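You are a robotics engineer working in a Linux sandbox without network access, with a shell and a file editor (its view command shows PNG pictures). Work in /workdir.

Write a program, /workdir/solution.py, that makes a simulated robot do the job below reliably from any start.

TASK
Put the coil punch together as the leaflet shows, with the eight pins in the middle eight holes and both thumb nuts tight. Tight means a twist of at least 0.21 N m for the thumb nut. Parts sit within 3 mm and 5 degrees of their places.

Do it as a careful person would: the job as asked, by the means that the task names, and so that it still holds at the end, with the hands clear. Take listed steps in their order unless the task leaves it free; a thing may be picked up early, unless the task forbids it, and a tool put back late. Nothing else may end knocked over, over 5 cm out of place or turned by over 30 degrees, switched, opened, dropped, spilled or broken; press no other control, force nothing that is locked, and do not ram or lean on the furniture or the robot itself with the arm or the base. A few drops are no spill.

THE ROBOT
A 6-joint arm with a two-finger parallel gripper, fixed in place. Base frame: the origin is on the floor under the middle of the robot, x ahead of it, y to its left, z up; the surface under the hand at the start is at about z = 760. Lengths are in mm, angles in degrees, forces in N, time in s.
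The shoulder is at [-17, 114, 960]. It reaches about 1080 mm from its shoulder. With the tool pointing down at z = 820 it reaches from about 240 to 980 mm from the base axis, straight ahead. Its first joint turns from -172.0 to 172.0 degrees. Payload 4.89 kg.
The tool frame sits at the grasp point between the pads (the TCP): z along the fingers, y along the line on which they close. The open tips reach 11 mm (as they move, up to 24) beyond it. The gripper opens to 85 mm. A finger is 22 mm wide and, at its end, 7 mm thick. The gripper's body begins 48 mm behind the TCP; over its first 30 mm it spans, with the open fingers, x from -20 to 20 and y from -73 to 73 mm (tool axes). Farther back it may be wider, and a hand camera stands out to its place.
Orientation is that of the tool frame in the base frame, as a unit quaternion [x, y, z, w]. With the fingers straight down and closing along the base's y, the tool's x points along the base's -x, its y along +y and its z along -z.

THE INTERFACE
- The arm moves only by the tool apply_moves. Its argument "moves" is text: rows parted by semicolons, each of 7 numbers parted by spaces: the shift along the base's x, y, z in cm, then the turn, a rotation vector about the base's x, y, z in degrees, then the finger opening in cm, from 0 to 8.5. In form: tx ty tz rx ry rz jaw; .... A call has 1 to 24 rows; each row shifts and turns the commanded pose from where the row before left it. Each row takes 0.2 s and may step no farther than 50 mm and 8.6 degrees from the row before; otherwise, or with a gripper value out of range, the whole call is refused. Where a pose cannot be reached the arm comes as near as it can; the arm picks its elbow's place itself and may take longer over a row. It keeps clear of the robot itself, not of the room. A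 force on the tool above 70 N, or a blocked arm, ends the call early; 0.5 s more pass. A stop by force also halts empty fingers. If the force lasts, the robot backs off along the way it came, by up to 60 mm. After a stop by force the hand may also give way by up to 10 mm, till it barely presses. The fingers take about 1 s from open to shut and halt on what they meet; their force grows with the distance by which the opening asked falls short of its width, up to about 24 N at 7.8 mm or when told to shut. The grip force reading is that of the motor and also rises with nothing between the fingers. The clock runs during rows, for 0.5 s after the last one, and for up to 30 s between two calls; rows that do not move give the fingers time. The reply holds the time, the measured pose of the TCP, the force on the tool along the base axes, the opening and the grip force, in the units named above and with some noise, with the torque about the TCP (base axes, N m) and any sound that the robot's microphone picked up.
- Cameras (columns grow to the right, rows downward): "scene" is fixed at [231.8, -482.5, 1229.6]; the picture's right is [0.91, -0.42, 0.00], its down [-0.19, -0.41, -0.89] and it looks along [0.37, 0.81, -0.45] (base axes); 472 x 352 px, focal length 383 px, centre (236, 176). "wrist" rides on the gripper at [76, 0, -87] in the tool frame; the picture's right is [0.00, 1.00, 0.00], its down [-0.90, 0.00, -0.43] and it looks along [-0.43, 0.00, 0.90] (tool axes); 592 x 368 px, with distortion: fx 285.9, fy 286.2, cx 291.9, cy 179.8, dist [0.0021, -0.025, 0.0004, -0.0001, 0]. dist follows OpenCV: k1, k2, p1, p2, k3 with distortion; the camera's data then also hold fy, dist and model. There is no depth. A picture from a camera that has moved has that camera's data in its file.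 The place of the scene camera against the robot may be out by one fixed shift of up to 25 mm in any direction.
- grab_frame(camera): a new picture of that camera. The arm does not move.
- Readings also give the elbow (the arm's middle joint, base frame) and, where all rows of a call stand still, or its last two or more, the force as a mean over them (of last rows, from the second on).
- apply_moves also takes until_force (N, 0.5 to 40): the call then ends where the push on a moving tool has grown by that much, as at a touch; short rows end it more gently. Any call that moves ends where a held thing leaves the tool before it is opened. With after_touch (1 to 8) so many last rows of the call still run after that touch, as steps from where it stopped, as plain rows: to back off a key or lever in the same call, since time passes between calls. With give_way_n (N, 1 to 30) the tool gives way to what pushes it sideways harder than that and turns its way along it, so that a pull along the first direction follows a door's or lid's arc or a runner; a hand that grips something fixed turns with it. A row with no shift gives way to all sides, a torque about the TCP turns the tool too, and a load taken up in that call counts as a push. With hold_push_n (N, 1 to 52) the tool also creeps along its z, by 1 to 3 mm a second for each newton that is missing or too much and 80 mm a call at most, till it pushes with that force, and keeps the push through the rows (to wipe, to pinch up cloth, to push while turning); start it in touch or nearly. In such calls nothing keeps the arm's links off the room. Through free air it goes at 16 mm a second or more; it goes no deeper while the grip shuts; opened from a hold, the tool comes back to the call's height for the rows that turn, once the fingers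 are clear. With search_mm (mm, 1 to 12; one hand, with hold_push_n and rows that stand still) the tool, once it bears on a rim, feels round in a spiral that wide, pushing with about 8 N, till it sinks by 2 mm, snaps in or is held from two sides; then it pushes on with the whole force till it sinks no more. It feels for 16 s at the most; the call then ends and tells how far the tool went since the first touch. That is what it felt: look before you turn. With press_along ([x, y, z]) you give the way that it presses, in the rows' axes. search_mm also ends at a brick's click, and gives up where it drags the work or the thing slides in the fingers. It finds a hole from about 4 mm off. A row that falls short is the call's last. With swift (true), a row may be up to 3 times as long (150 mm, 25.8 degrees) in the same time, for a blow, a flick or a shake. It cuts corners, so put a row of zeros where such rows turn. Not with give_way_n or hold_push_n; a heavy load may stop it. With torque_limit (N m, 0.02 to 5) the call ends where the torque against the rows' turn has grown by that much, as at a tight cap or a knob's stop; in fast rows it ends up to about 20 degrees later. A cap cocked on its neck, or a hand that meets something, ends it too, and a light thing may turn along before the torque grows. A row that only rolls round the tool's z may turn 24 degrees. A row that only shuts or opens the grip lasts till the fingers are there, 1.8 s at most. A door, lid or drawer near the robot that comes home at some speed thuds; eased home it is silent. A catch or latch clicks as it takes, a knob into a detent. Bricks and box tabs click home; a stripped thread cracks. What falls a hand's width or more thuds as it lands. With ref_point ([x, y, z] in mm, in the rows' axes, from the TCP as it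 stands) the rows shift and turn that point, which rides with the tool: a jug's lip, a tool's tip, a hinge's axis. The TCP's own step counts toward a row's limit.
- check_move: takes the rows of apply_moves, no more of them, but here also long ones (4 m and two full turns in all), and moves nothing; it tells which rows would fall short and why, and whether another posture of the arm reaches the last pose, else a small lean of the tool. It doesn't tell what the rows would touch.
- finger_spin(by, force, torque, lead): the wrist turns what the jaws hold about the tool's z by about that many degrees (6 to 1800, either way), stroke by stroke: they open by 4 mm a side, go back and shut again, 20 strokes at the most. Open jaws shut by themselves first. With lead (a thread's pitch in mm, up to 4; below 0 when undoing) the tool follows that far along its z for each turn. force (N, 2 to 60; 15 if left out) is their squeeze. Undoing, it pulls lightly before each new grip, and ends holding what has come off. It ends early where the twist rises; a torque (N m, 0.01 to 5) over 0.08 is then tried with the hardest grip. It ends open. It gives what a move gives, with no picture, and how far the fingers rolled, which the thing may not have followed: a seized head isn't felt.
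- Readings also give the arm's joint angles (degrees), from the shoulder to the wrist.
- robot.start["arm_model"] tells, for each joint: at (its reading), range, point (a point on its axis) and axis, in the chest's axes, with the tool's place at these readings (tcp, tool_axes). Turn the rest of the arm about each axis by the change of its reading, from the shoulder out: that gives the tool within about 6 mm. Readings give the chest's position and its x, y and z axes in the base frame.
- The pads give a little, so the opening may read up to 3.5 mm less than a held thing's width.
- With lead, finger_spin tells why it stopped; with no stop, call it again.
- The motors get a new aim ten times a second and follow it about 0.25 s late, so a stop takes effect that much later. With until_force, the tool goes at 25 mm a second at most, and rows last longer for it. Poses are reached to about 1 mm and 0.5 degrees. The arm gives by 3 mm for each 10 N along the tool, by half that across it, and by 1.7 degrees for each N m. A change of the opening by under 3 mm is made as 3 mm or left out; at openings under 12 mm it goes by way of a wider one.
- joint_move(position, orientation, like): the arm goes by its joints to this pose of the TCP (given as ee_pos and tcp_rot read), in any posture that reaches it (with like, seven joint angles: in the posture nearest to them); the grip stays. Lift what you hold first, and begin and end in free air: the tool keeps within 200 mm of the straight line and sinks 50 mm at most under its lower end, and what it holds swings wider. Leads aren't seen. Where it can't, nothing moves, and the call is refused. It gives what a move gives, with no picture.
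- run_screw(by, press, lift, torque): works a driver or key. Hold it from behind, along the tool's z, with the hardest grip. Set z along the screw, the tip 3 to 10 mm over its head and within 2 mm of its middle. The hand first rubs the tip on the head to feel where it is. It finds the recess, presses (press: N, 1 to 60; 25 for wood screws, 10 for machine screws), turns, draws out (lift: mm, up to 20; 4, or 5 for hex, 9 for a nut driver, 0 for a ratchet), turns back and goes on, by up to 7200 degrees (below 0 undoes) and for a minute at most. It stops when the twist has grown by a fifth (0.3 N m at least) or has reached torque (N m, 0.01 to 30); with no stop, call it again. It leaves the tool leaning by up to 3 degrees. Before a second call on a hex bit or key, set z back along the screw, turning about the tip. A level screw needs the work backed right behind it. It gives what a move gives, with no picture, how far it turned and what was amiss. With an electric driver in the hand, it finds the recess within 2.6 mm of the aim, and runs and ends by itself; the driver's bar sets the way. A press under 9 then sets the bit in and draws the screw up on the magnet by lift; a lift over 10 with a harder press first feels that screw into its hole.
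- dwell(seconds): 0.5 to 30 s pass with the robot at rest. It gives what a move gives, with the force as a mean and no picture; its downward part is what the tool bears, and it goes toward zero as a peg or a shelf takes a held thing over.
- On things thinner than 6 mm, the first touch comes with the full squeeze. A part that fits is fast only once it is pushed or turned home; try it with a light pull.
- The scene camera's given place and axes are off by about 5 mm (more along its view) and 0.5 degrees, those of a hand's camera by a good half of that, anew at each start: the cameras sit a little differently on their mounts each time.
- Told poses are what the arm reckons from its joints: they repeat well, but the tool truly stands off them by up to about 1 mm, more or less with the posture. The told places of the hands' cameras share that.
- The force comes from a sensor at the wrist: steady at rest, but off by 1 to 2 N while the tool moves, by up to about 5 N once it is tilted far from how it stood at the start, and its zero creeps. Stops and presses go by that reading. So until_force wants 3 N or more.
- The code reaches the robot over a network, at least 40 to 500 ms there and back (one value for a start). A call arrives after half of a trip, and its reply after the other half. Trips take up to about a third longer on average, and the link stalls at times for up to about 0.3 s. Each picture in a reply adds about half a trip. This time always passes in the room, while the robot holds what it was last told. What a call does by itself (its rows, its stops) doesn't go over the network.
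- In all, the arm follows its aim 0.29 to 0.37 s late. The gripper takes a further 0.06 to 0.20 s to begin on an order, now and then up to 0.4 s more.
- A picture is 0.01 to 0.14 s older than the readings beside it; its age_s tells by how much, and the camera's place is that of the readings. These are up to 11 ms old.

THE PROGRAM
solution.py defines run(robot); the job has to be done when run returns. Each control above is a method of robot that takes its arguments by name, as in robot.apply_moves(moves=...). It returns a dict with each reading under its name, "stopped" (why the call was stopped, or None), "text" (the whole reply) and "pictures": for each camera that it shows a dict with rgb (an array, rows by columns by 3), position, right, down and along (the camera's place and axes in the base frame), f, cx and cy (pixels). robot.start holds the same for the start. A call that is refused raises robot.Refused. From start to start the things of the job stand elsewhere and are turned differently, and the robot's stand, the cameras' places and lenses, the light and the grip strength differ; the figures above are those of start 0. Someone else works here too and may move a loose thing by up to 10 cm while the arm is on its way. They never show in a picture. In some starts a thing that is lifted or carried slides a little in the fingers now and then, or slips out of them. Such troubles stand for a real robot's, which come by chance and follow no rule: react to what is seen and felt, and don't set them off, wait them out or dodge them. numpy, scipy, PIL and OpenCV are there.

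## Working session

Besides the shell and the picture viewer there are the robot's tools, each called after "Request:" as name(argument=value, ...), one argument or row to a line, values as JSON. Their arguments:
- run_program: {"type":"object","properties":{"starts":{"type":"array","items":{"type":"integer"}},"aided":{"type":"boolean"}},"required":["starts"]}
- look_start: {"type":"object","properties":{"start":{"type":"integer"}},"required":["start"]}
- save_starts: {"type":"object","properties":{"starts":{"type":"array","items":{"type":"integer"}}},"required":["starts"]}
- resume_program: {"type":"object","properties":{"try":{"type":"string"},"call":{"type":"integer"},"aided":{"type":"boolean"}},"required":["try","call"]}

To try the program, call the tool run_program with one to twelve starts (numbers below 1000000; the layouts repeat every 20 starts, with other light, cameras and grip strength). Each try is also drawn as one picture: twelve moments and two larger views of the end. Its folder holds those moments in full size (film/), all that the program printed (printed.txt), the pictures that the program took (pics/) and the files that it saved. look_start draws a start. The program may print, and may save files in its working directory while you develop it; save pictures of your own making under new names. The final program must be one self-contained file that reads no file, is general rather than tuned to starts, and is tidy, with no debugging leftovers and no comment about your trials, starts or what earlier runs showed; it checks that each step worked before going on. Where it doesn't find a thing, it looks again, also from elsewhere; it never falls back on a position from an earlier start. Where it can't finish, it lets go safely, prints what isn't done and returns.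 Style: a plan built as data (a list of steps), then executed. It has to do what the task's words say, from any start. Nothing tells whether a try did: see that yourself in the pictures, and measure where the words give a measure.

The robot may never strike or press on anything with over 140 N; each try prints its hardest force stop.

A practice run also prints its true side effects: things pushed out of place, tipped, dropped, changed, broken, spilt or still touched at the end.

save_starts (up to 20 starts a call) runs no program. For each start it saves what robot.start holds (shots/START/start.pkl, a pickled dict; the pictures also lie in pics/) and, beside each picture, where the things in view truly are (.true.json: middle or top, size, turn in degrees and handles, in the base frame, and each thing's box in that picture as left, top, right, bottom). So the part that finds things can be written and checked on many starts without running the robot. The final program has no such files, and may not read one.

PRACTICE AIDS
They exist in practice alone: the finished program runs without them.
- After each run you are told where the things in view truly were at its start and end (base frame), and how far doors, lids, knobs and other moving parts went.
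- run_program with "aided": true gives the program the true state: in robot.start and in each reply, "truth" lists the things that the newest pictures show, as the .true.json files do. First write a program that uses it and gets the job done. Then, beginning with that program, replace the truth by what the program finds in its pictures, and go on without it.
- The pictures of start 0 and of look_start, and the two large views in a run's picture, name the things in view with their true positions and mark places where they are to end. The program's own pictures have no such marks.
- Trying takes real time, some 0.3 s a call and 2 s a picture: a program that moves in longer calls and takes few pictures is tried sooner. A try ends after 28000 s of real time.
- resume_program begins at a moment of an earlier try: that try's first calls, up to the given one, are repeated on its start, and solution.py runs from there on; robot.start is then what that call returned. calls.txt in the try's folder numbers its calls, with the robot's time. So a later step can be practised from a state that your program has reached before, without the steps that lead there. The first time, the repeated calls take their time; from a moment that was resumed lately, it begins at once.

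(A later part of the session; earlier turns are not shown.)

```bash
cd /workdir && ls && wc -l src/*.py && cat src/a_head.py src/b_shapes.py
```

```text
__pycache__
build.sh
core.py
dev_chaos.py
dev_drop.py
dev_log.py
dev_skip.py
dev_survey.py
dev_x.py
dev_x1.py
dev_x2.py
devlib.py
ed.py
ev
g1.py
g1b.py
g2.py
g3.py
geo.py
geofit.py
layouts.pkl
lg
lib0.py
mont.py
p1.pkl
pics
plan.py
res.sh
runs
sheet.py
shots
show.py
solution.py
src
start0
t_a.py
t_b.py
t_c.py
t_dbg.py
t_find.py
t_leaf.py
t_post.py
t_room.py
t_s.py
t_s2.py
t_x.py
t_x2.py
t_x3.py
v
  109 src/a_head.py
  291 src/b_shapes.py
  311 src/c_view.py
  126 src/d1_find.py
  131 src/d2_hunt.py
  170 src/e_arm.py
  218 src/f_bench.py
  410 src/g_hand.py
  315 src/h_work.py
 2081 total
"""Assembles the coil punch in the order of its leaflet.

Lengths are in mm and angles in degrees. A pose is a 4 x 4 matrix; the frame of a part lies in the
middle of its underside. Parts are found by their colours in pictures of the hand camera and then
measured by fitting their edges, on the table, in the fingers and in their places.
"""
from copy import copy
from dataclasses import dataclass, field
from functools import cached_property, lru_cache
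from itertools import product

import cv2
import numpy as np
from scipy import ndimage
from scipy.spatial import cKDTree
from scipy.spatial.transform import Rotation

TABLE = 760.0


class Trouble(Exception):
    """A step went wrong; it may be tried again."""


# ---------------------------------------------------------------- poses

def pose(x=0.0, y=0.0, z=0.0, yaw=0.0):
    c, s = np.cos(np.radians(yaw)), np.sin(np.radians(yaw))
    return np.array([[c, -s, 0, x], [s, c, 0, y], [0, 0, 1, z], [0, 0, 0, 1]], float)


def motion(six):
    """The pose for a shift and a rotation vector."""
    T = np.eye(4)
    T[:3, :3] = cv2.Rodrigues(np.radians(np.asarray(six[3:], float)))[0]
    T[:3, 3] = six[:3]
    return T


def turn(x=0.0, y=0.0, z=0.0):
    return motion([0, 0, 0, x, y, z])


def rotvec(R):
    return Rotation.from_matrix(R[:3, :3]).as_rotvec(degrees=True)


def six_of(T):
    return np.r_[T[:3, 3], rotvec(T)]


def inv(T):
    out = np.eye(4)
    out[:3, :3] = T[:3, :3].T
    out[:3, 3] = -T[:3, :3].T @ T[:3, 3]
    return out


def apply(T, points):
    return np.asarray(points) @ T[:3, :3].T + T[:3, 3]


def nudged(T, step, pivot):
    """The pose after a small motion about a pivot that is given in its own frame."""
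    return T @ pivot @ motion(step) @ inv(pivot)


def shifted(T, shift):
    out = T.copy()
    out[:3, 3] += shift
    return out


def raised(T, height):
    return shifted(T, [0, 0, height])


def yaw_of(T):
    return np.degrees(np.arctan2(-T[0, 1], T[1, 1]))


def tilt_of(T):
    return np.degrees(np.arccos(np.clip(T[2, 2], -1, 1)))


def wrap(angle):
    return (angle + 180) % 360 - 180


def apart(A, B):
    return float(np.hypot(*(A[:2, 3] - B[:2, 3])))


def angle_between(A, B):
    return float(np.linalg.norm(rotvec(inv(A) @ B)))


def span(reach, step):
    n = int(np.ceil(reach / step - 1e-9))
    return np.arange(-n, n + 1) * step


def grid(*axes):
    return np.stack(np.meshgrid(*axes, indexing="ij"), -1).reshape(-1, len(axes))


SAME, DOWN = np.eye(4), turn(y=180)


# ---------------------------------------------------------------- shapes

class Box:
    def __init__(self, x, y, z):
        self.lo, self.hi = np.array([x, y, z], float).T

    def cuts(self, eye, rays, grow):
        """Which of the stretches from the eye to eye + ray pass through the solid."""
        with np.errstate(divide="ignore", invalid="ignore"):
            a, b = (self.lo - grow - eye) / rays, (self.hi + grow - eye) / rays
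        enter, leave = np.minimum(a, b).max(-1), np.maximum(a, b).min(-1)
        return (enter < leave) & (enter < 1) & (leave > 0)

    def holds(self, points, grow):
        return ((points > self.lo - grow) & (points < self.hi + grow)).all(-1)

    def skin(self, step):
        counts = np.ceil((self.hi - self.lo) / step).astype(int) + 1
        points = grid(*[np.linspace(a, b, n) for a, b, n in zip(self.lo, self.hi, counts)])
        return points[((points == self.lo) | (points == self.hi)).any(1)]


class Rod:
    """An upright cylinder."""

    def __init__(self, x, y, radius, z):
        self.xy, self.radius, self.z = np.array([x, y], float), radius, np.array(z, float)

    def cuts(self, eye, rays, grow):
        off = eye[:2] - self.xy
        a, b = (rays[..., :2] ** 2).sum(-1) + 1e-9, rays[..., :2] @ off
        root = np.sqrt(np.maximum(b * b - a * (off @ off - (self.radius + grow) ** 2), 0))
        with np.errstate(divide="ignore", invalid="ignore"):
            low, high = ((h - eye[2]) / rays[..., 2] for h in self.z + [-grow, grow])
        enter = np.maximum((-b - root) / a, np.minimum(low, high))
        leave = np.minimum((-b + root) / a, np.maximum(low, high))
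        return (enter < leave) & (enter < 1) & (leave > 0)

    def holds(self, points, grow):
        return ((np.linalg.norm(points[:, :2] - self.xy, axis=1) < self.radius + grow)
                & (abs(points[:, 2] - self.z.mean()) < np.ptp(self.z) / 2 + grow))

    def skin(self, step):
        count = int(2 * np.pi * self.radius / step) + 4
        levels = np.linspace(*self.z, int(np.ceil(np.ptp(self.z) / step)) + 1)
        return np.vstack([circle(*self.xy, z, self.radius, count)[:, :3] for z in levels])

    def flanks(self, eye):
        """The two lines of the outline, as seen from the eye."""
        off = eye[:2] - self.xy
        half = np.arccos(min(1.0, self.radius / max(np.hypot(*off), 1e-6)))
        angles = np.arctan2(off[1], off[0]) + np.array([half, -half])
        feet = self.xy + self.radius * np.c_[np.cos(angles), np.sin(angles)]
        step = max(1.5, np.ptp(self.z) / 14)
        return np.vstack([line([*p, self.z[0]], [*p, self.z[1]], step) for p in feet])


def hidden(T, solids, eye, points, grow):
    """Which points are hidden from the eye by solids at a pose."""
    back = inv(T)
    eye = apply(back, eye)
    rays = apply(back, points) - eye
    return np.any([solid.cuts(eye, rays, grow) for solid in solids], axis=0)


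def under(T, solids, xy, grow=0.0):
    """Which points of the plane have solids at a pose over them."""
    return hidden(T, solids, T[:3, 3] + (0.01, 0.01, 1e6), np.insert(xy, 2, T[2, 3] - 200, axis=-1), grow)


# Edges are tables of samples: point, direction, and whether the left side is known to be the darker.

def line(a, b, step=6.0):
    a, b = np.array(a, float), np.array(b, float)
    length = np.linalg.norm(b - a)
    n = max(3, int(length / step))
    share = (np.arange(n)[:, None] + 0.5) / n
    return np.c_[a + share * (b - a), np.tile((b - a) / length, (n, 1)), np.zeros(n)]


def circle(x, y, z, radius, n=16, hole=False):
    a = (np.arange(n) + 0.5) * 2 * np.pi / n
    c, s = np.cos(a), np.sin(a)
    return np.c_[x + radius * c, y + radius * s, np.full(n, z), -s, c, 0 * a, np.full(n, float(hole))]


def rectangle(x, y, z, step=6.0):
    corners = [(x[0], y[0], z), (x[1], y[0], z), (x[1], y[1], z), (x[0], y[1], z)]
    return np.vstack([line(corners[i - 1], corners[i], step) for i in range(4)])


def uprights(x, y, z):
    return np.vstack([line([a, b, z[0]], [a, b, z[1]], 4) for a in x for b in y])


def both(half):
    return (-half, half)


@dataclass(eq=False)
class Kind:
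    """What a sort of thing looks like."""
    name: str
    solids: list
    edges: list = field(default_factory=list)
    rounds: list = field(default_factory=list)      # cylinders whose outline can be seen
    colour: str = "white"
    level: float = 0.0                              # height at which its colour is sought
    bare: list = field(default_factory=list)        # patches on it without that colour
    yaws: tuple = (0,)                              # headings to try, as arguments of arange
    rests: tuple = (0,)                             # heights above the table at which it may lie

    @cached_property
    def samples(self):
        return np.vstack(self.edges)

    @cached_property
    def skin(self):
        return np.vstack([solid.skin(5.0) for solid in self.solids])

    @cached_property
    def footprint(self):
        return np.unique(np.round(self.skin * [1, 1, 0] / 8) * 8, axis=0)

    @cached_property
    def radius(self):
        return float(np.hypot(*self.skin[:, :2].T).max())

    @cached_property
    def middle(self):
        return pose(z=self.skin[:, 2].max() / 2)

    @property
    def is_round(self):
        return len(self.yaws) == 1

    @property
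    def is_long(self):
        return self.radius > 100

    def seen_from(self, eye):
        return np.vstack([self.samples] + [rod.flanks(eye) for rod in self.rounds])

    def tipped(self, angle):
        """Its pose when it rests on the origin, with its top turned toward x by that angle."""
        T = turn(y=angle) @ inv(self.middle)
        return raised(T, -apply(T, np.vstack([solid.skin(1.0) for solid in self.solids]))[:, 2].min())


@dataclass(eq=False)
class Thing:
    kind: Kind
    pose: np.ndarray
    riders: list = field(default_factory=list)      # things that sit in or on it

    def move_to(self, T):
        for rider in self.riders:
            rider.move_to(T @ inv(self.pose) @ rider.pose)
        self.pose = T

    def riders_at(self, T):
        return [Thing(rider.kind, T @ inv(self.pose) @ rider.pose) for rider in self.riders]

    @property
    def skin(self):
        return apply(self.pose, self.kind.skin)

    @property
    def middle(self):
        return self.pose @ self.kind.middle

    def covers(self, xy, grow=0.0):
        near = np.linalg.norm(xy - self.pose[:2, 3], axis=-1) < self.kind.radius + 2 * grow + 60
        near[near] = under(self.pose, self.kind.solids, xy[near], grow)
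        return near

    def is_at(self, T, distance, angle):
        return np.linalg.norm((self.pose - T)[:3, 3]) < distance and angle_between(self.pose, T) < angle


# ---------------------------------------------------------------- the parts

DECK, ROW, SHOULDER, POST_TOP = 40.0, 25.0, 107.0, 125.0
POSTS = (-98.0, 98.0)
HOLES = (np.arange(12) - 5.5) * 12.7
DOWEL_X, DOWELS = -62.5, (-48.0, -16.0)
NESTS = [(x, y) for x in (-45, -15, 15, 45) for y in (-18, 18)]

BASE = Kind(
    "punch base",
    [Box(both(125), both(65), (0, DECK))]
    + [Rod(x, ROW, 4, (DECK, POST_TOP)) for x in POSTS]
    + [Rod(x, ROW, 14, (DECK, DECK + 3)) for x in POSTS]
    + [Rod(DOWEL_X, y, 3, (DECK, DECK + 14)) for y in DOWELS],
    [rectangle(both(85), (-64.6, 47.5), DECK), rectangle(both(124.7), both(64.7), DECK - 1, 12)]
    + [circle(x, ROW, DECK, 3.25, 8, hole=True) for x in HOLES]
    + [circle(x, ROW, DECK + 2.9, 14, 20) for x in POSTS]
    + [circle(x, ROW, POST_TOP, 3, 8) for x in POSTS],
    rounds=[Rod(x, ROW, 4, (DECK + 6, POST_TOP - 3)) for x in POSTS],
    colour="blue", level=DECK - 6, bare=[Box(both(85), (-80, 47), (0, DECK))], yaws=(0, 360, 5))

STUD = Kind(
    "threaded end of the post", [Rod(0, 0, 4, (0, 17)), Rod(0, 0, 3, (17, 18))],
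    [circle(0, 0, 18, 3.05, 20)], rounds=[Rod(0, 0, 4, (2, 16))])

TRAY = Kind(
    "chip tray",
    [Box(both(74), both(56), (0, 3)), Box(both(74), (-56, -54), (0, 20)), Box(both(74), (54, 56), (0, 20)),
     Box((-74, -72), both(56), (0, 20)), Box((72, 74), both(56), (0, 20)), Box(both(6), (-85, -57), (0, 29))],
    [rectangle(both(74.1), both(56.3), 19.8, 4), rectangle(both(73.8), both(56.1), 0.5, 8),
     rectangle(both(70.3), both(52.7), 5.1, 8), rectangle(both(6.1), (-84.7, -57), 28.8, 2.5)],
    colour="red", level=12, yaws=(0, 360, 5))

STOP = Kind(
    "paper stop", [Box(both(10), both(28), (0, 20))],
    [rectangle(both(9.9), both(27.9), 20, 3), rectangle(both(10), both(28), 0, 5), uprights(both(10), both(28), (0, 20))]
    + [circle(0, y, 20, 3.45, 14, hole=True) for y in both(16)],
    colour="yellow", level=12, yaws=(0, 180, 7.5))


def plate(name, thickness, bore, **looks):
    """A perforated plate; one mark of its row is blank, which tells its ends apart."""
    return Kind(
        name, [Box(both(115), both(17), (0, thickness))],
        [rectangle(both(115), both(17), thickness), rectangle(both(115), both(17), 0, 12)]
        + [circle(x, 0, thickness, bore, 10, hole=True) for x in np.delete(HOLES, 8)]
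        + [circle(x, 0, thickness, 4.35, 16, hole=True) for x in POSTS],
        yaws=(0, 180, 2.5), rests=(14, 0), **looks)


STRIPPER = plate("stripper plate", 6, 3.65, colour="hole", level=6)
CARRIER = plate("pin carrier", 12, 3.12, colour="yellow", level=7)

BAR = Kind(
    "pressure bar", [Box(both(115), both(14), (11, 21))] + [Rod(x, 0, 11, (0, 11)) for x in POSTS],
    [rectangle(both(114.8), both(13.8), 21, 4), rectangle(both(114.8), both(13.8), 11, 8)]
    + [circle(x, 0, 21, 4.55, 24, hole=True) for x in POSTS],
    colour="dark", level=16, yaws=(0, 180, 2.5), rests=(14, 0))

SPRING = Kind(
    "die spring", [Rod(0, 0, 8.5, (0, 25))],
    [circle(0, 0, 23.6, 5.9, 12, hole=True), circle(0, 0, 23.6, 8.4, 20), circle(0, 0, 0.6, 8.5, 40)],
    rounds=[Rod(0, 0, 8.5, (2, 23))], colour="green", level=13)

NUT = Kind(
    "thumb nut", [Rod(0, 0, 14.7, (4.7, 15)), Rod(0, 0, 8.5, (0, 4.7))],
    [circle(0, 0, 15, 4.2, 20, hole=True), circle(0, 0, 15, 14.6, 32), circle(0, 0, 4.7, 14.6, 20),
     circle(0, 0, 0, 8.5, 16), circle(0, 0, 0, 4.2, 16)],
    colour="yellow", level=8)

PIN = Kind(
    "punch pin", [Rod(0, 0, 3, (0, 41)), Rod(0, 0, 5.5, (41, 51))],
    [circle(0, 0, 50.9, 5.3, 20), circle(0, 0, 41, 5.4, 20), circle(0, 0, 0.5, 2.6, 16)],
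    rounds=[Rod(0, 0, 2.95, (2, 40)), Rod(0, 0, 5.45, (41, 51))], colour="steel", level=46)

BLOCK = Kind(
    "pin block", [Box(both(62), both(34), (0, 28))],
    [rectangle(both(61.9), both(33.9), 27.9, 4), rectangle(both(62), both(34), 0, 8),
     uprights(both(62), both(34), (0, 28))],
    colour="brown", level=16, yaws=(0, 180, 5))


def fingertip(opening):
    """How far the tips reach beyond the tool's origin."""
    return 24.3 - 57.15 + np.sqrt(57.15 ** 2 - (opening / 2 - 5.7) ** 2)


def hand(opening):
    """The gripper with its camera, in the tool's frame."""
    tip, side = fingertip(opening), opening / 2
    solids = [Box(both(20), both(73), (-85, -48)), Rod(0, 0, 40, (-300, -75)),
              Box((-56, 110), both(20), (-120, -78))]
    for half, inner, outer, low, high in ((11, 0, 7, 0, 38), (11, 7, 14, 6, 36), (13, 4, 22, 33, 46),
                                          (20, 0, 34, 44, 58), (20, -6, 46, 58, 75)):
        for sign in both(1):
            y = sorted(sign * np.minimum([side + inner, side + outer], [60, 73]))
            solids.append(Box(both(half), y, (tip - high, tip - low)))
    return solids


@lru_cache(maxsize=None)
def hand_skin(opening):
    return np.vstack([solid.skin(6.0) for solid in hand(opening)])


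# The leaflet: x to its right, y up the sheet. Its drawings are (x, y, half width, half height).
SHEET_SIZE, SHEET_LEAN = (420, 303), 30.0
DRAWINGS = [(-152, 220, 36, 18), (-55, 212, 34, 18), (50, 212, 42, 22), (151, 215, 34, 18),
            (-152, 125, 34, 16), (-52, 128, 34, 20), (50, 120, 40, 20), (151, 126, 30, 22),
            (-152, 38, 28, 18), (-28, 55, 42, 26), (125, 55, 53, 28), (-115, 287, 82, 9)]
```

```bash
cd /workdir && cat src/c_view.py
```

```text
# ---------------------------------------------------------------- pictures

def told_pose(picture):
    T = np.eye(4)
    axes = np.array([picture["right"], picture["down"], picture["along"]], float).T
    T[:3, :3] = Rotation.from_matrix(axes).as_matrix()
    T[:3, 3] = picture["position"]
    return T


def ramp(value, low, high):
    return np.clip((value - low) / (high - low), 0, 1).astype(np.float32)


def sample(image, uv, how=cv2.INTER_LINEAR):
    """The image's values at a two-dimensional array of pixel positions."""
    uv = uv.astype(np.float32)
    return cv2.remap(image, uv[..., 0], uv[..., 1], how, borderMode=cv2.BORDER_REPLICATE)


class View:
    """A picture of the hand camera. `mount` is the camera's pose in the tool's frame."""

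    def __init__(self, picture, tool, mount, opening):
        self.rgb = np.asarray(picture["rgb"], np.float32)
        self.tool, self.pose, self.opening = tool, tool @ mount, opening
        self.load = None        # what the fingers hold
        self.focal = np.array([picture["f"], picture.get("fy", picture["f"])])
        self.centre = np.array([picture["cx"], picture["cy"]])
        self.dist = np.array(picture.get("dist", np.zeros(5)), float)

    @property
    def eye(self):
        return self.pose[:3, 3]

    def project(self, points):
        q = (points - self.eye) @ self.pose[:3, :3]
        depth = np.maximum(q[..., 2], 1e-3)
        x, y = np.clip(q[..., 0] / depth, -1.4, 1.4), np.clip(q[..., 1] / depth, -1.0, 1.0)
        k1, k2, p1, p2, k3 = self.dist
        r = x * x + y * y
        gain = 1 + r * (k1 + r * (k2 + r * k3))
        bent = np.stack([x * gain + 2 * p1 * x * y + p2 * (r + 2 * x * x),
                         y * gain + p1 * (r + 2 * y * y) + 2 * p2 * x * y], -1)
        return bent * self.focal + self.centre

    def inside(self, uv, margin=3):
        return ((uv > margin) & (uv < np.array(self.rgb.shape[1::-1]) - 1 - margin)).all(-1)

    def pixel(self, uv):
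        """Row and column of the nearest pixels."""
        return np.clip(np.rint(uv[..., ::-1]), 0, np.array(self.rgb.shape[:2]) - 1).astype(np.int32)

    def rays(self, uv):
        lens = np.array([[self.focal[0], 0, self.centre[0]], [0, self.focal[1], self.centre[1]], [0, 0, 1]])
        flat = cv2.undistortPoints(np.asarray(uv, float).reshape(-1, 1, 2), lens, self.dist)[:, 0]
        return np.c_[flat, np.ones(len(flat))] @ self.pose[:3, :3].T

    def on_level(self, uv, z):
        rays = self.rays(uv)
        return self.eye + rays * ((z - self.eye[2]) / np.minimum(rays[:, 2], -1e-3))[:, None]

    def shows(self, points, things=(), slack=0.8):
        """Which points lie in the picture, clear of the fingers, of their load and of these things."""
        seen = self.inside(self.project(points))
        covers = [(self.tool, hand(self.opening)[3:])]
        covers += [(thing.pose, thing.kind.solids) for thing in (self.load, *things) if thing]
        for T, solids in covers:
            seen[seen] = ~hidden(T, solids, self.eye, points[seen], slack)
        return seen

    def silhouette(self, T, solids, grow):
        """The pixels on and next to solids at a pose."""
        height, width = self.rgb.shape[:2]
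        rays = self.rays(grid(np.arange(0.5, height, 2), np.arange(0.5, width, 2))[:, ::-1])
        mask = hidden(T, solids, self.eye, self.eye + 1500 * rays, grow)
        return np.kron(mask.reshape(height // 2, -1), np.ones((2, 2), bool))

    @cached_property
    def fingers(self):
        return self.silhouette(self.tool, hand(self.opening)[3:], 4)

    @cached_property
    def balanced(self):
        """The picture with the cloth on the table made white."""
        pixels = self.rgb[::4, ::4].reshape(-1, 3) + 1
        bright, pale = pixels.max(1), pixels.min(1) / pixels.max(1)
        cloth = (pale > 0.75) & (bright < 250) & (bright > 0.6 * np.percentile(bright, 90))
        white = np.median(pixels[cloth], 0) if cloth.sum() > 100 else np.full(3, np.percentile(bright, 90))
        return cv2.GaussianBlur(self.rgb, (0, 0), 0.6) / white.astype(np.float32)

    @cached_property
    def colours(self):
        """For each colour, how well every pixel has it, from 0 to 1."""
        hue, saturation, value = cv2.split(cv2.cvtColor(self.balanced, cv2.COLOR_RGB2HSV))
        vivid = ramp(saturation, 0.22, 0.4) * ramp(value * saturation, 0.04, 0.09)

        def near(middle, half):
            return vivid * ramp(abs(wrap(hue - middle)), half + 3, half - 3)

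        around = cv2.morphologyEx(value, cv2.MORPH_CLOSE, np.ones((41, 41), np.uint8)) + 0.02
        close_by = cv2.morphologyEx(value, cv2.MORPH_CLOSE, np.ones((15, 15), np.uint8)) + 0.02
        size = int(17 * self.focal[0] / (self.eye[2] - TABLE - 20)) | 1
        beside = cv2.morphologyEx(value, cv2.MORPH_OPEN, cv2.getStructuringElement(cv2.MORPH_ELLIPSE, (size, size)))
        return {"red": near(0, 14), "brown": near(25, 10), "yellow": near(52, 16), "green": near(130, 35),
                "blue": near(205, 22), "vivid": vivid * ramp(saturation, 0.35, 0.45),
                "dark": ramp(value / around, 0.75, 0.45) * (1 - vivid),
                "hole": ramp(value / close_by, 0.85, 0.55) * ramp(close_by, 0.4, 0.55),
                "steel": ramp(value - beside, 0.04, 0.16) * ramp(saturation, 0.3, 0.15) * ramp(value, 0.4, 0.6),
                "white": ramp(value, 0.45, 0.6) * ramp(saturation, 0.25, 0.15), "black": ramp(value, 0.35, 0.25)}

    @cached_property
    def slopes(self):
        """Per pixel, relative to brightness: the colour's structure tensor and the grey's gradient."""
        smooth = cv2.GaussianBlur(self.rgb, (0, 0), 0.9)
        scale = 8 * (smooth.mean(2, keepdims=True) + 25)
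        dx, dy = cv2.Sobel(smooth, -1, 1, 0) / scale, cv2.Sobel(smooth, -1, 0, 1) / scale
        return np.dstack([(dx * dx).mean(2), (dx * dy).mean(2), (dy * dy).mean(2), dx.mean(2), dy.mean(2)])


# ---------------------------------------------------------------- fitting edges

@dataclass
class Fit:
    pose: np.ndarray
    support: float      # share of the visible edge samples that lie on an edge of the picture
    count: int          # visible samples

    def good(self, support=0.5, count=20):
        return self.support >= support and self.count >= count


class Outline:
    """The edge samples of a kind at a pose that a view shows, with their normals in the picture."""

    def __init__(self, view, kind, T, others=()):
        edges = kind.seen_from(apply(inv(T), view.eye))
        world = apply(T, edges[:, :3])
        keep = view.shows(world, others) & ~hidden(T, kind.solids, view.eye, world, -0.7)
        edges, world = edges[keep], world[keep]
        self.view, self.points, self.hole = view, edges[:, :3], edges[:, 6] > 0
        self.uv = view.project(world)
        along = view.project(world + 0.1 * edges[:, 3:6] @ T[:3, :3].T) - self.uv
        self.along = along / (np.linalg.norm(along, axis=1, keepdims=True) + 1e-9)
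        self.normal = self.along[:, ::-1] * [-1, 1]

    def jacobian(self, T, pivot):
        """Pixels per step of the part's six freedoms."""
        steps = [self.view.project(apply(nudged(T, step, pivot), self.points)) for step in 0.05 * np.eye(6)]
        return (np.stack(steps, -1) - self.uv[..., None]) / 0.05

    def response(self, uv):
        """How much of an edge of the right direction each sample meets at these pixels, from 0 to 1."""
        rows, columns = np.moveaxis(self.view.pixel(uv), -1, 0)
        xx, xy, yy, gx, gy = np.moveaxis(self.view.slopes[rows, columns], -1, 0)
        nx, ny = self.normal.T.astype(np.float32)
        across = np.maximum(xx * nx * nx + 2 * xy * nx * ny + yy * ny * ny, 0)
        strength = np.where(self.hole, gx * nx + gy * ny, np.sqrt(across))
        strength = np.maximum(strength - 0.7 * np.sqrt(np.maximum(xx + yy - across, 0)), 0)
        return strength / (strength + 0.05)

    def match(self, reach):
        """Seeks the edge along each normal. Gives the offsets in pixels and where there is one."""
        offsets = span(reach + 1.5, 0.25)
        uv = self.uv[:, None] + self.normal[:, None] * offsets[:, None]
        profile = np.mean([sample(self.view.rgb, uv + side * self.along[:, None], cv2.INTER_CUBIC)
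                           for side in (-0.7, 0, 0.7)], axis=0)
        slope = 4 * ndimage.gaussian_filter1d(profile, 2, axis=1, order=1)
        slope = np.where(self.hole[:, None], slope.mean(2), np.sqrt((slope ** 2).mean(2)))
        a, b, c = slope[:, :-2], slope[:, 1:-1], slope[:, 2:]
        peaks = (b > a) & (b >= c) & (b > 1.5 + 0.015 * profile.mean((1, 2))[:, None])
        peaks &= abs(offsets[1:-1]) <= reach
        best = (peaks * np.sqrt(abs(b)) * np.exp(-(offsets[1:-1] / reach) ** 2)).argmax(1)
        a, b, c, found = (table[np.arange(len(best)), best] for table in (a, b, c, peaks))
        return offsets[best + 1] + 0.125 * (a - c) / np.minimum(a - 2 * b + c, -1e-6), found


def outlines(views, kind, T, others=()):
    every = (Outline(view, kind, T, others) for view in views)
    return [outline for outline in every if len(outline.uv) >= 4]


def sweep(views, kind, T, ranges, others=(), pivot=SAME):
    """Tries all poses within the ranges of the six freedoms, and gives the one that meets most edges."""
    seen = outlines(views, kind, T, others)
    if not seen:
        return T
    jacobians = [outline.jacobian(T, pivot) for outline in seen]
    gain = np.percentile(np.linalg.norm(np.vstack(jacobians), axis=1), 80, axis=0)
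    step = np.minimum(1.5 / np.maximum(gain, 1e-3), 3.0)
    while np.prod(2 * np.ceil(np.asarray(ranges) / step) + 1) > 12000:
        step *= 1.1
    trials = grid(*map(span, ranges, step)).astype(np.float32)
    score = 0
    for outline, J in zip(seen, jacobians):
        flat, uv = J.reshape(-1, 6).T.astype(np.float32), outline.uv.astype(np.float32)
        score += np.concatenate([outline.response(uv + (some @ flat).reshape(len(some), -1, 2)).sum(1)
                                 for some in np.array_split(trials, len(trials) // 500 + 1)])
    far = (trials / np.maximum(ranges, 1e-3)) ** 2
    return nudged(T, trials[np.argmax(score * (1 - 0.04 * far.sum(1)))], pivot)


def robust_step(J, miss, at, spread, scale):
    """The step that best explains the misses; `at` is the way come so far from the prior."""
    prior = np.diag(1 / np.maximum(spread, 1e-4) ** 2)
    step = np.zeros(len(at))
    for _ in range(5):
        weight = 1 / (1 + ((miss - J @ step) / scale) ** 2) ** 2 / 0.5 ** 2
        step = np.linalg.solve(J.T @ (J * weight[:, None]) + prior, J.T @ (miss * weight) - prior @ at)
    return step


def refine(views, kind, T, spread, others=(), pivot=SAME, prior=None):
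    """Fits the pose to the edges nearby; `spread` is how far each freedom may be from the prior."""
    prior = T if prior is None else prior
    for reach in (3.0, 2.5, 1.5, 1.5):
        seen = outlines(views, kind, T, others)
        if not seen:
            return Fit(T, 0.0, 0)
        miss, found = map(np.concatenate, zip(*[outline.match(reach) for outline in seen]))
        J = np.vstack([np.einsum("nc,nck->nk", o.normal, o.jacobian(T, pivot)) for o in seen])
        at = six_of(inv(prior @ pivot) @ T @ pivot)
        step = robust_step(J[found], miss[found], at, np.asarray(spread, float), reach / 2)
        T = nudged(T, step, pivot)
    return Fit(T, float(np.mean(found & (abs(miss - J @ step) < 0.7))), len(miss))


def level_pivot(kind, T):
    """The middle of a thing at a pose, with level axes, in the thing's frame."""
    return inv(T) @ pose(*(T @ kind.middle)[:3, 3])


def measure(views, kind, T, reach, swing=0.0, others=(), lift=0.4):
    """Measures a thing that may have shifted by `reach` mm and swung by `swing` degrees from a pose."""
    swing = 0.0 if kind.is_round and abs(T[2, 2]) > 0.99 else swing
    T = sweep(views, kind, T, (reach, reach, 0, 0, 0, swing), others, level_pivot(kind, T))
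    return refine(views, kind, T, (3, 3, lift, 0, 0, 3 if swing else 0), others, level_pivot(kind, T))


def calibrate(views, T, mount):
    """Fits the camera's mount along with the base's pose. Gives both."""
    spread = np.array([5, 5, 0, 0, 0, 3, 4, 4, 4, 0.6, 0.6, 0.6])
    alone = [refine([view], BASE, sweep([view], BASE, T, (13, 13, 0, 0, 0, 2)), (5, 5, 5, 1, 1, 3))
             for view in views]
    usable = [(view, fit.pose) for view, fit in zip(views, alone) if fit.good(0.55, 120)]
    if len(usable) < 3:
        raise Trouble("the base is not seen well enough to calibrate the camera")
    spots = [Outline(view, BASE, found) for view, found in usable]

    def pixels(change):
        for view in views:
            view.pose = view.tool @ mount @ motion(change[6:])
        return np.concatenate([o.view.project(apply(T @ motion(change[:6]), o.points)).ravel() for o in spots])

    seen, change = np.concatenate([o.uv.ravel() for o in spots]), np.zeros(12)
    for scale in (30, 5, 1, 0.5):
        now = pixels(change)
        J = np.stack([pixels(change + step) - now for step in 0.01 * np.eye(12)], 1) / 0.01
        change = change + robust_step(J, seen - now, change, spread, scale)
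    if np.median(abs(seen - pixels(change))) > 0.6:
        raise Trouble("the views of the base do not agree")
    return mount @ motion(change[6:]), T @ motion(change[:6])


# ---------------------------------------------------------------- the leaflet

def sheet_points(step, margin=0.0):
    """Points of the leaflet on its sheet, and in the frame of its foot on the table."""
    width, height = SHEET_SIZE
    flat = grid(span(width / 2 + margin - step, step), np.arange(step / 2, height + margin, step))
    lean = np.radians(SHEET_LEAN)
    return flat, np.c_[flat[:, 0], flat[:, 1] * np.sin(lean), flat[:, 1] * np.cos(lean)]


def find_leaflet(views, middle, reach, step, swing, count):
    """Correlates the layout of the drawings with the pictures. Gives the best pose and its score."""
    flat, points = sheet_points(count)
    ink = np.any([(abs(flat - box[:2]) < box[2:]).all(1) for box in DRAWINGS], axis=0).astype(np.float32)
    shifts = grid(span(reach[0], step), span(reach[1], step), [0])
    best = (middle, -1.0)
    lights = [cv2.GaussianBlur(np.minimum(view.balanced.min(2), 1), (0, 0), 2.5) for view in views]
    for angle in span(swing, step / 3):
        T = middle @ pose(yaw=angle)
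        world = apply(T, points)
        total = np.zeros((len(shifts), len(points)), np.float32)
        weight = np.zeros_like(total)
        for view, light in zip(views, lights):
            uv = view.project(world + shifts[:, None])
            seen = view.inside(uv) & ~view.fingers[tuple(np.moveaxis(view.pixel(uv), -1, 0))]
            total += seen * sample(light, uv)
            weight += seen
        seen = weight > 0
        n = np.maximum(seen.sum(1, keepdims=True), 1)
        light = total / np.maximum(weight, 1)
        light, dark = seen * (light - light.sum(1, keepdims=True) / n), seen * (ink - (seen @ ink)[:, None] / n)
        score = -(light * dark).sum(1) / np.sqrt((light ** 2).sum(1) * (dark ** 2).sum(1) + 1e-6)
        score *= np.sqrt(seen.mean(1))
        if score.max() > best[1]:
            best = (shifted(T, shifts[score.argmax()]), float(score.max()))
    return best


def leaflet_thing(T):
    """The leaflet as an obstacle: the sheet, and the room of its stand behind it."""
    width, height = SHEET_SIZE
    lean = np.radians(SHEET_LEAN)
    levels = np.linspace(0, height, 21)
    stairs = [Box(both(width / 2), (a * np.sin(lean), b * np.sin(lean) + 8), (a * np.cos(lean), b * np.cos(lean)))
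              for a, b in zip(levels, levels[1:])]
    return Thing(Kind("leaflet", stairs + [Box(both(width / 2), (0, 190), (0, 3))]), T)
```

```bash
cd /workdir && cat src/d1_find.py src/d2_hunt.py
```

```text
# ---------------------------------------------------------------- finding things

def bores(radius):
    return [Rod(x, 0, radius, (0, 1)) for x in (*HOLES, *POSTS)]


class Map:
    """Pictures laid out on a level plane, over a window of the table."""
    CELL = 2.0

    def __init__(self, views, low, high, leaflet):
        self.views, self.low, self.leaflet = views, np.array(low, float), leaflet
        axes = [np.arange(a, b, self.CELL) for a, b in zip(low, high)]
        self.xy = grid(*axes).reshape(len(axes[0]), len(axes[1]), 2)

    @cached_property
    def weights(self):
        """How much each view counts in each cell: most where it looks straight down."""
        coarse = self.xy[::4, ::4]
        points = np.c_[coarse.reshape(-1, 2), np.full(coarse[..., 0].size, TABLE + 14)]
        out = []
        for view in self.views:
            rays = points - view.eye
            seen = view.shows(points, slack=4) & ~behind_leaflet(self.leaflet, view.eye, points)
            weight = seen * (rays[:, 2] ** 2 / (rays ** 2).sum(1)) ** 6 * (300 / rays[:, 2]) ** 2
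            weight = weight.reshape(coarse.shape[:2]).astype(np.float32)
            weight = cv2.blur(cv2.erode(weight, np.ones((3, 3))), (2, 2))
            out.append(np.kron(weight, np.ones((4, 4), np.float32))[:len(self.xy), :self.xy.shape[1]])
        return out

    def layers(self, colour, height):
        """For each view that adds to the map: its weights, and the colour on the plane at that height."""
        points = np.dstack([self.xy, np.full(self.xy.shape[:2], TABLE + height)])
        for view, weight in zip(self.views, self.weights):
            if weight.any():
                window = ndimage.find_objects((weight > 0).astype(np.uint8))[0]
                layer = np.zeros_like(weight)
                layer[window] = sample(view.colours[colour], view.project(points[window]))
                yield weight, layer

    def blend(self, colour, height):
        total = sum(weight * layer for weight, layer in self.layers(colour, height))
        return np.float32(total / (sum(self.weights) + 1e-9))

    def floor(self, things):
        """The points of bare table, and those with something on them that is none of these things."""
        xy = self.xy[::2, ::2].reshape(-1, 2)
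        points = np.c_[xy, np.full(len(xy), TABLE + 2)]
        votes = np.zeros((len(xy), 3))
        for view, weight in zip(self.views, self.weights):
            weight = weight[::2, ::2].ravel()
            cells = np.flatnonzero(weight > 0)
            cells = cells[view.shows(points[cells], things, slack=5)]
            pixels = tuple(view.pixel(view.project(points[cells])).T)
            marked = np.maximum(view.colours["vivid"], view.colours["black"])[pixels]
            votes[cells] += weight[cells, None] * np.c_[view.colours["white"][pixels], marked, np.ones(len(cells))]
        for thing in things:
            votes[thing.covers(xy, 8)] = (1, 0, 1) if thing.pose[2, 3] < TABLE + 3 else 0
        bare, foreign = (votes[:, :2] > 0.5 * votes[:, 2:]).T
        foreign = ndimage.binary_opening(foreign.reshape(self.xy[::2, ::2].shape[:2]), np.ones((2, 2))).ravel()
        return xy[bare], xy[foreign], xy[votes[:, 2] > 0]

    def stencil(self, kind, yaw):
        """Adds up the colour where the kind has it, and takes off what lies around."""
        offsets = span(kind.radius + 14, self.CELL)
        xy, T = grid(offsets, offsets).reshape(len(offsets), -1, 2), pose(yaw=yaw)
        on = under(T, kind.solids, xy)
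        off = under(T, kind.solids, xy, 13) & ~under(T, kind.solids, xy, 5)
        if kind.bare:
            on, off = on & ~under(T, kind.bare, xy), off | under(T, kind.bare, xy, -3)
        if kind.colour == "hole":
            on, off = under(T, bores(3), xy), under(T, [Box(both(112), both(14), (0, 1))], xy) & ~under(T, bores(5.5), xy)
        return np.float32(on / on.sum() - off / off.sum())

    def candidates(self, kind, taken, count):
        """The likeliest poses of a kind, away from the things already known."""
        layer = self.blend(kind.colour, kind.rests[0] + kind.level)
        for thing in taken:
            layer[thing.covers(self.xy, 4)] = 0
        yaws = np.arange(*kind.yaws) if not kind.is_round else kind.yaws
        best, heading = np.full(layer.shape, -1, np.float32), np.zeros(layer.shape)
        for yaw in yaws:
            score = cv2.filter2D(layer, -1, self.stencil(kind, yaw), borderType=cv2.BORDER_CONSTANT)
            heading[score > best] = yaw
            best = np.maximum(best, score)
        for _ in range(count):
            cell = np.unravel_index(best.argmax(), best.shape)
            if best[cell] < 0.25:
                return
            yield pose(*self.xy[cell], TABLE, heading[cell]), float(best[cell])
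            best[np.linalg.norm(self.xy - self.xy[cell], axis=-1) < 25] = 0

    def best_views(self, kind, T):
        points = apply(T, kind.skin[::7])
        merit = [view.shows(points, slack=2).mean() ** 3 / np.linalg.norm(view.eye - T[:3, 3]) ** 3
                 for view in self.views]
        return [self.views[i] for i in np.argsort(merit)[::-1][:2] if merit[i] > 0.4 * max(merit)]

    def find(self, kind, taken=(), count=1, like=None):
        """Up to `count` things of a kind, each confirmed by its edges. They carry what the thing `like` carries."""
        found = []
        for T, score in self.candidates(kind, taken, count + 2):
            views = self.best_views(kind, T)
            flips = (0, 180) if kind in (STRIPPER, CARRIER, BASE) else (0,)
            guesses = [T @ pose(z=rest, yaw=flip) for rest in kind.rests for flip in flips] if views else []
            fits = [measure(views, kind, guess, 10, 5, like.riders_at(guess) if like else (), 2) for guess in guesses]
            fit = max(fits, key=lambda f: f.support, default=None)
            if fit and fit.good(0.45):
                fit.pose[2, 3] = TABLE + min(kind.rests, key=lambda rest: abs(TABLE + rest - fit.pose[2, 3]))
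                found.append((fit.support * score, Thing(kind, fit.pose)))
        things = []
        for _, thing in sorted(found, key=lambda entry: -entry[0]):
            if len(things) < count and all(apart(thing.pose, other.pose) > kind.radius for other in things):
                things.append(thing)
        return things


def behind_leaflet(leaflet, eye, points, margin=12):
    """Which points the leaflet hides from the eye, or has right behind them."""
    back = inv(leaflet.pose @ turn(x=90 - SHEET_LEAN))
    eye, points = apply(back, eye), apply(back, points)
    share = eye[2] / (eye[2] - points[:, 2] + 1e-9)
    x, y, _ = (eye + (points - eye) * share[:, None]).T
    return ((share > 0) & (share < 1.02) & (abs(x) < SHEET_SIZE[0] / 2 + margin)
            & (y > 0) & (y < SHEET_SIZE[1] + margin))



# ---------------------------------------------------------------- finding fallen things

def ring(x, y, z):
    return np.array([(a, b, z) for a in np.atleast_1d(x) for b in np.atleast_1d(y)], float)


def slab_marks(length, width, z):
    """Points just inside the rim of a coloured slab, and points just outside."""
    def rim(grow):
        return np.vstack([ring(np.linspace(-length, length, 7) * (1 - 3 / length), both(width + grow), z),
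                          ring(both(length + grow), np.linspace(-width, width, 3) * (1 - 3 / width), z)])
    return rim(-3), rim(6)


def drum_marks(radius, levels):
    return tuple(np.vstack([circle(0, 0, z, r, 8)[:, :3] for z in levels]) for r in (radius - 3, radius + 8))


def tilts(pitches, rolls=(0,)):
    return [turn(x=roll) @ turn(y=pitch) for pitch in pitches for roll in rolls]


# For each part: points with its colour (the first one near its middle) and without, and the attitudes to try.
BORES = np.r_[HOLES[5], np.delete(HOLES, (5, 8)), POSTS]
MARKS = {
    TRAY: (np.vstack([ring(0, 0, 5), slab_marks(74, 56, 14)[0], ring(0, (-66, -74, -80), 22)]),
           np.vstack([slab_marks(74, 56, 14)[1], ring(0, (66, 74, 80), 22)]), tilts(span(30, 15), span(30, 15)), 5),
    STOP: (*[np.vstack([ring(0, 0, 12)] * inner + [points[:, [1, 0, 2]]])
             for inner, points in zip((1, 0), slab_marks(28, 10, 12))], tilts((0, 45, 90), span(30, 15)), 10),
    STRIPPER: (ring(BORES, 0, 6), np.vstack([ring(BORES + 6.35, 0, 6), ring(BORES[::2], both(9), 6),
                                             ring([HOLES[8]] * 3, 0, 6)]), tilts(span(40, 5)), 2),
    CARRIER: (*[np.vstack([ring(0, 0, 8)] * inner + [points])
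                for inner, points in zip((1, 0), slab_marks(115, 17, 8))], tilts(span(40, 5)), 2.5),
    BAR: (*[np.vstack([ring(0, 0, 17)] * inner + [points])
            for inner, points in zip((1, 0), slab_marks(115, 14, 17))], tilts(span(40, 5)), 2.5),
    SPRING: (*[np.vstack([ring(0, 0, 12)] * inner + [points])
               for inner, points in zip((1, 0), drum_marks(8.5, (4, 21)))], tilts((0, 45, 90)), 20),
    NUT: (*[np.vstack([ring(9, 0, 10)] * inner + [points])
            for inner, points in zip((1, 0), drum_marks(14.7, (10,)))], tilts(range(0, 181, 36)), 30),
    PIN: (np.vstack([ring(0, 0, z) for z in (25, 3, 8, 14, 19, 31, 37, 43, 48)] + [ring(0, both(2.5), 46)]),
          np.vstack([ring(0, both(7), z) for z in (3, 14, 25, 35)] + [ring(0, both(10), 46)]
                    + [ring(0, 0, z) for z in (-6, -10, 57, 61)]), tilts(np.arange(26.5, 150, 12)), 6),
}


class Space:
    """How well several views agree on the colour of a kind, in the cells of the space over a window of the table."""
    CELL = np.array([2.0, 2.0, 3.0])

    def __init__(self, views, kind, known, middle, half, height):
        self.kind, self.low = kind, np.r_[np.subtract(middle, half), TABLE - 3]
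        axes = [np.arange(a, a + size, step) for a, size, step in zip(self.low, [*np.multiply(half, (2, 2)), height], self.CELL)]
        points = grid(*axes).reshape(len(axes[0]), -1, 3)
        total, count = np.zeros((2, *points.shape[:2]), np.float32)
        for view in views:
            layer, uv = view.colours[kind.colour].copy(), view.project(points)
            for thing in known:
                if thing.kind.colour == kind.colour:
                    layer[view.silhouette(thing.pose, thing.kind.solids, 1.5)] *= 0.2
            seen = view.inside(uv) & ~view.fingers[tuple(np.moveaxis(view.pixel(uv), -1, 0))]
            total += seen * np.sqrt(sample(cv2.GaussianBlur(layer, (0, 0), 0.7), uv) + 0.02)
            count += seen
        self.value = ((total / np.maximum(count, 2)) ** 2).reshape([len(axis) for axis in axes])
        self.value[..., 0] = 0

    def guesses(self, known, places, each):
        """The poses that explain the colour best: for some places, a few that differ in their turn."""
        inner, outer, attitudes, step = MARKS[self.kind]
        cells = np.argwhere(self.value > 0.55)
        cells = cells[~solid_at(known, self.low + cells * self.CELL, 2)]
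        cells = cells[np.argsort(-self.value[tuple(cells.T)] * np.random.uniform(0.7, 1, len(cells)))[:8000]]
        turns = [pose(yaw=yaw) @ attitude for attitude in attitudes for yaw in np.arange(0, 360, step)]
        pad = np.ceil((self.kind.radius + 45) / self.CELL).astype(int)
        value = np.pad(self.value, np.c_[pad, pad])
        strides = np.array(value.strides) // value.itemsize
        marks, at = np.vstack([inner, outer]) - inner[0], (cells + pad) @ strides
        weights = np.float32(np.r_[np.full(len(inner), 1 / len(inner)), np.full(len(outer), -1 / len(outer))])
        scores = np.array([value.ravel()[at[:, None] + np.rint(apply(T, marks) / self.CELL).astype(int) @ strides] @ weights
                           for T in turns])
        points, found = self.low + cells * self.CELL, []
        axes = np.array([T[:3, 2] if self.kind.is_round else T[:3, :3].ravel() / 2 ** 0.5 for T in turns])
        for _ in range(places):
            if not scores.size or scores.max() < 0.25:
                break
            near = np.linalg.norm(points - points[scores.max(0).argmax()], axis=1) < 18
            local, least = scores[:, near], 0.75 * scores.max()
            scores[:, near] = 0
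            for _ in range(each):
                which, where = np.unravel_index(local.argmax(), local.shape)
                if local[which, where] > least:
                    found.append(shifted(turns[which] @ pose(*-inner[0]), points[near][where]))
                    local[np.linalg.norm(axes - axes[which], axis=1) < 0.45] = 0
        return found


def solid_at(things, points, grow):
    """Which points lie inside these things."""
    inside = np.zeros(len(points), bool)
    for thing in things:
        local = apply(inv(thing.pose), points)
        for solid in thing.kind.solids:
            inside |= solid.holds(local, grow)
    return inside


def fit_freely(views, kind, T, others):
    """Fits all freedoms of a thing that lies roughly at a pose."""
    spin = 0 if kind.is_round else 1
    if kind.is_long:
        T = sweep(views, kind, T, (8, 3, 8, 0, 4, 2), others, kind.middle)
        T = sweep(views, kind, T, (2, 4, 4, 36, 1, 1), others, kind.middle)
    else:
        T = sweep(views, kind, T, (5, 4, 6, 12, 14, 10 * spin), others, kind.middle)
    return refine(views, kind, T, (3, 3, 3, 6, 6, 6 * spin), others, kind.middle)


def hunt(views, kind, known, middle, half, height):
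    """Fits at different places, the best first, for a thing that may lie in any attitude and on anything."""
    guesses = Space(views, kind, known, middle, half, height).guesses(known, 4, 5)
    fits = []
    for T in guesses:
        others = [thing for thing in known if apart(thing.pose, T) < thing.kind.radius + kind.radius + 80]
        fit = fit_freely(views, kind, T, others)
        skin = apply(fit.pose, kind.skin)
        if fit.good(0.35, 30) and skin[:, 2].min() > TABLE - 4 and solid_at(others, skin, -1.5).mean() < 0.1:
            fits.append(fit)
    fits.sort(key=lambda fit: -fit.support * fit.count ** 0.2)
    middles = [fit.pose @ kind.middle for fit in fits]
    return [fit for i, fit in enumerate(fits) if all(apart(middles[i], better) > 30 for better in middles[:i])]
```

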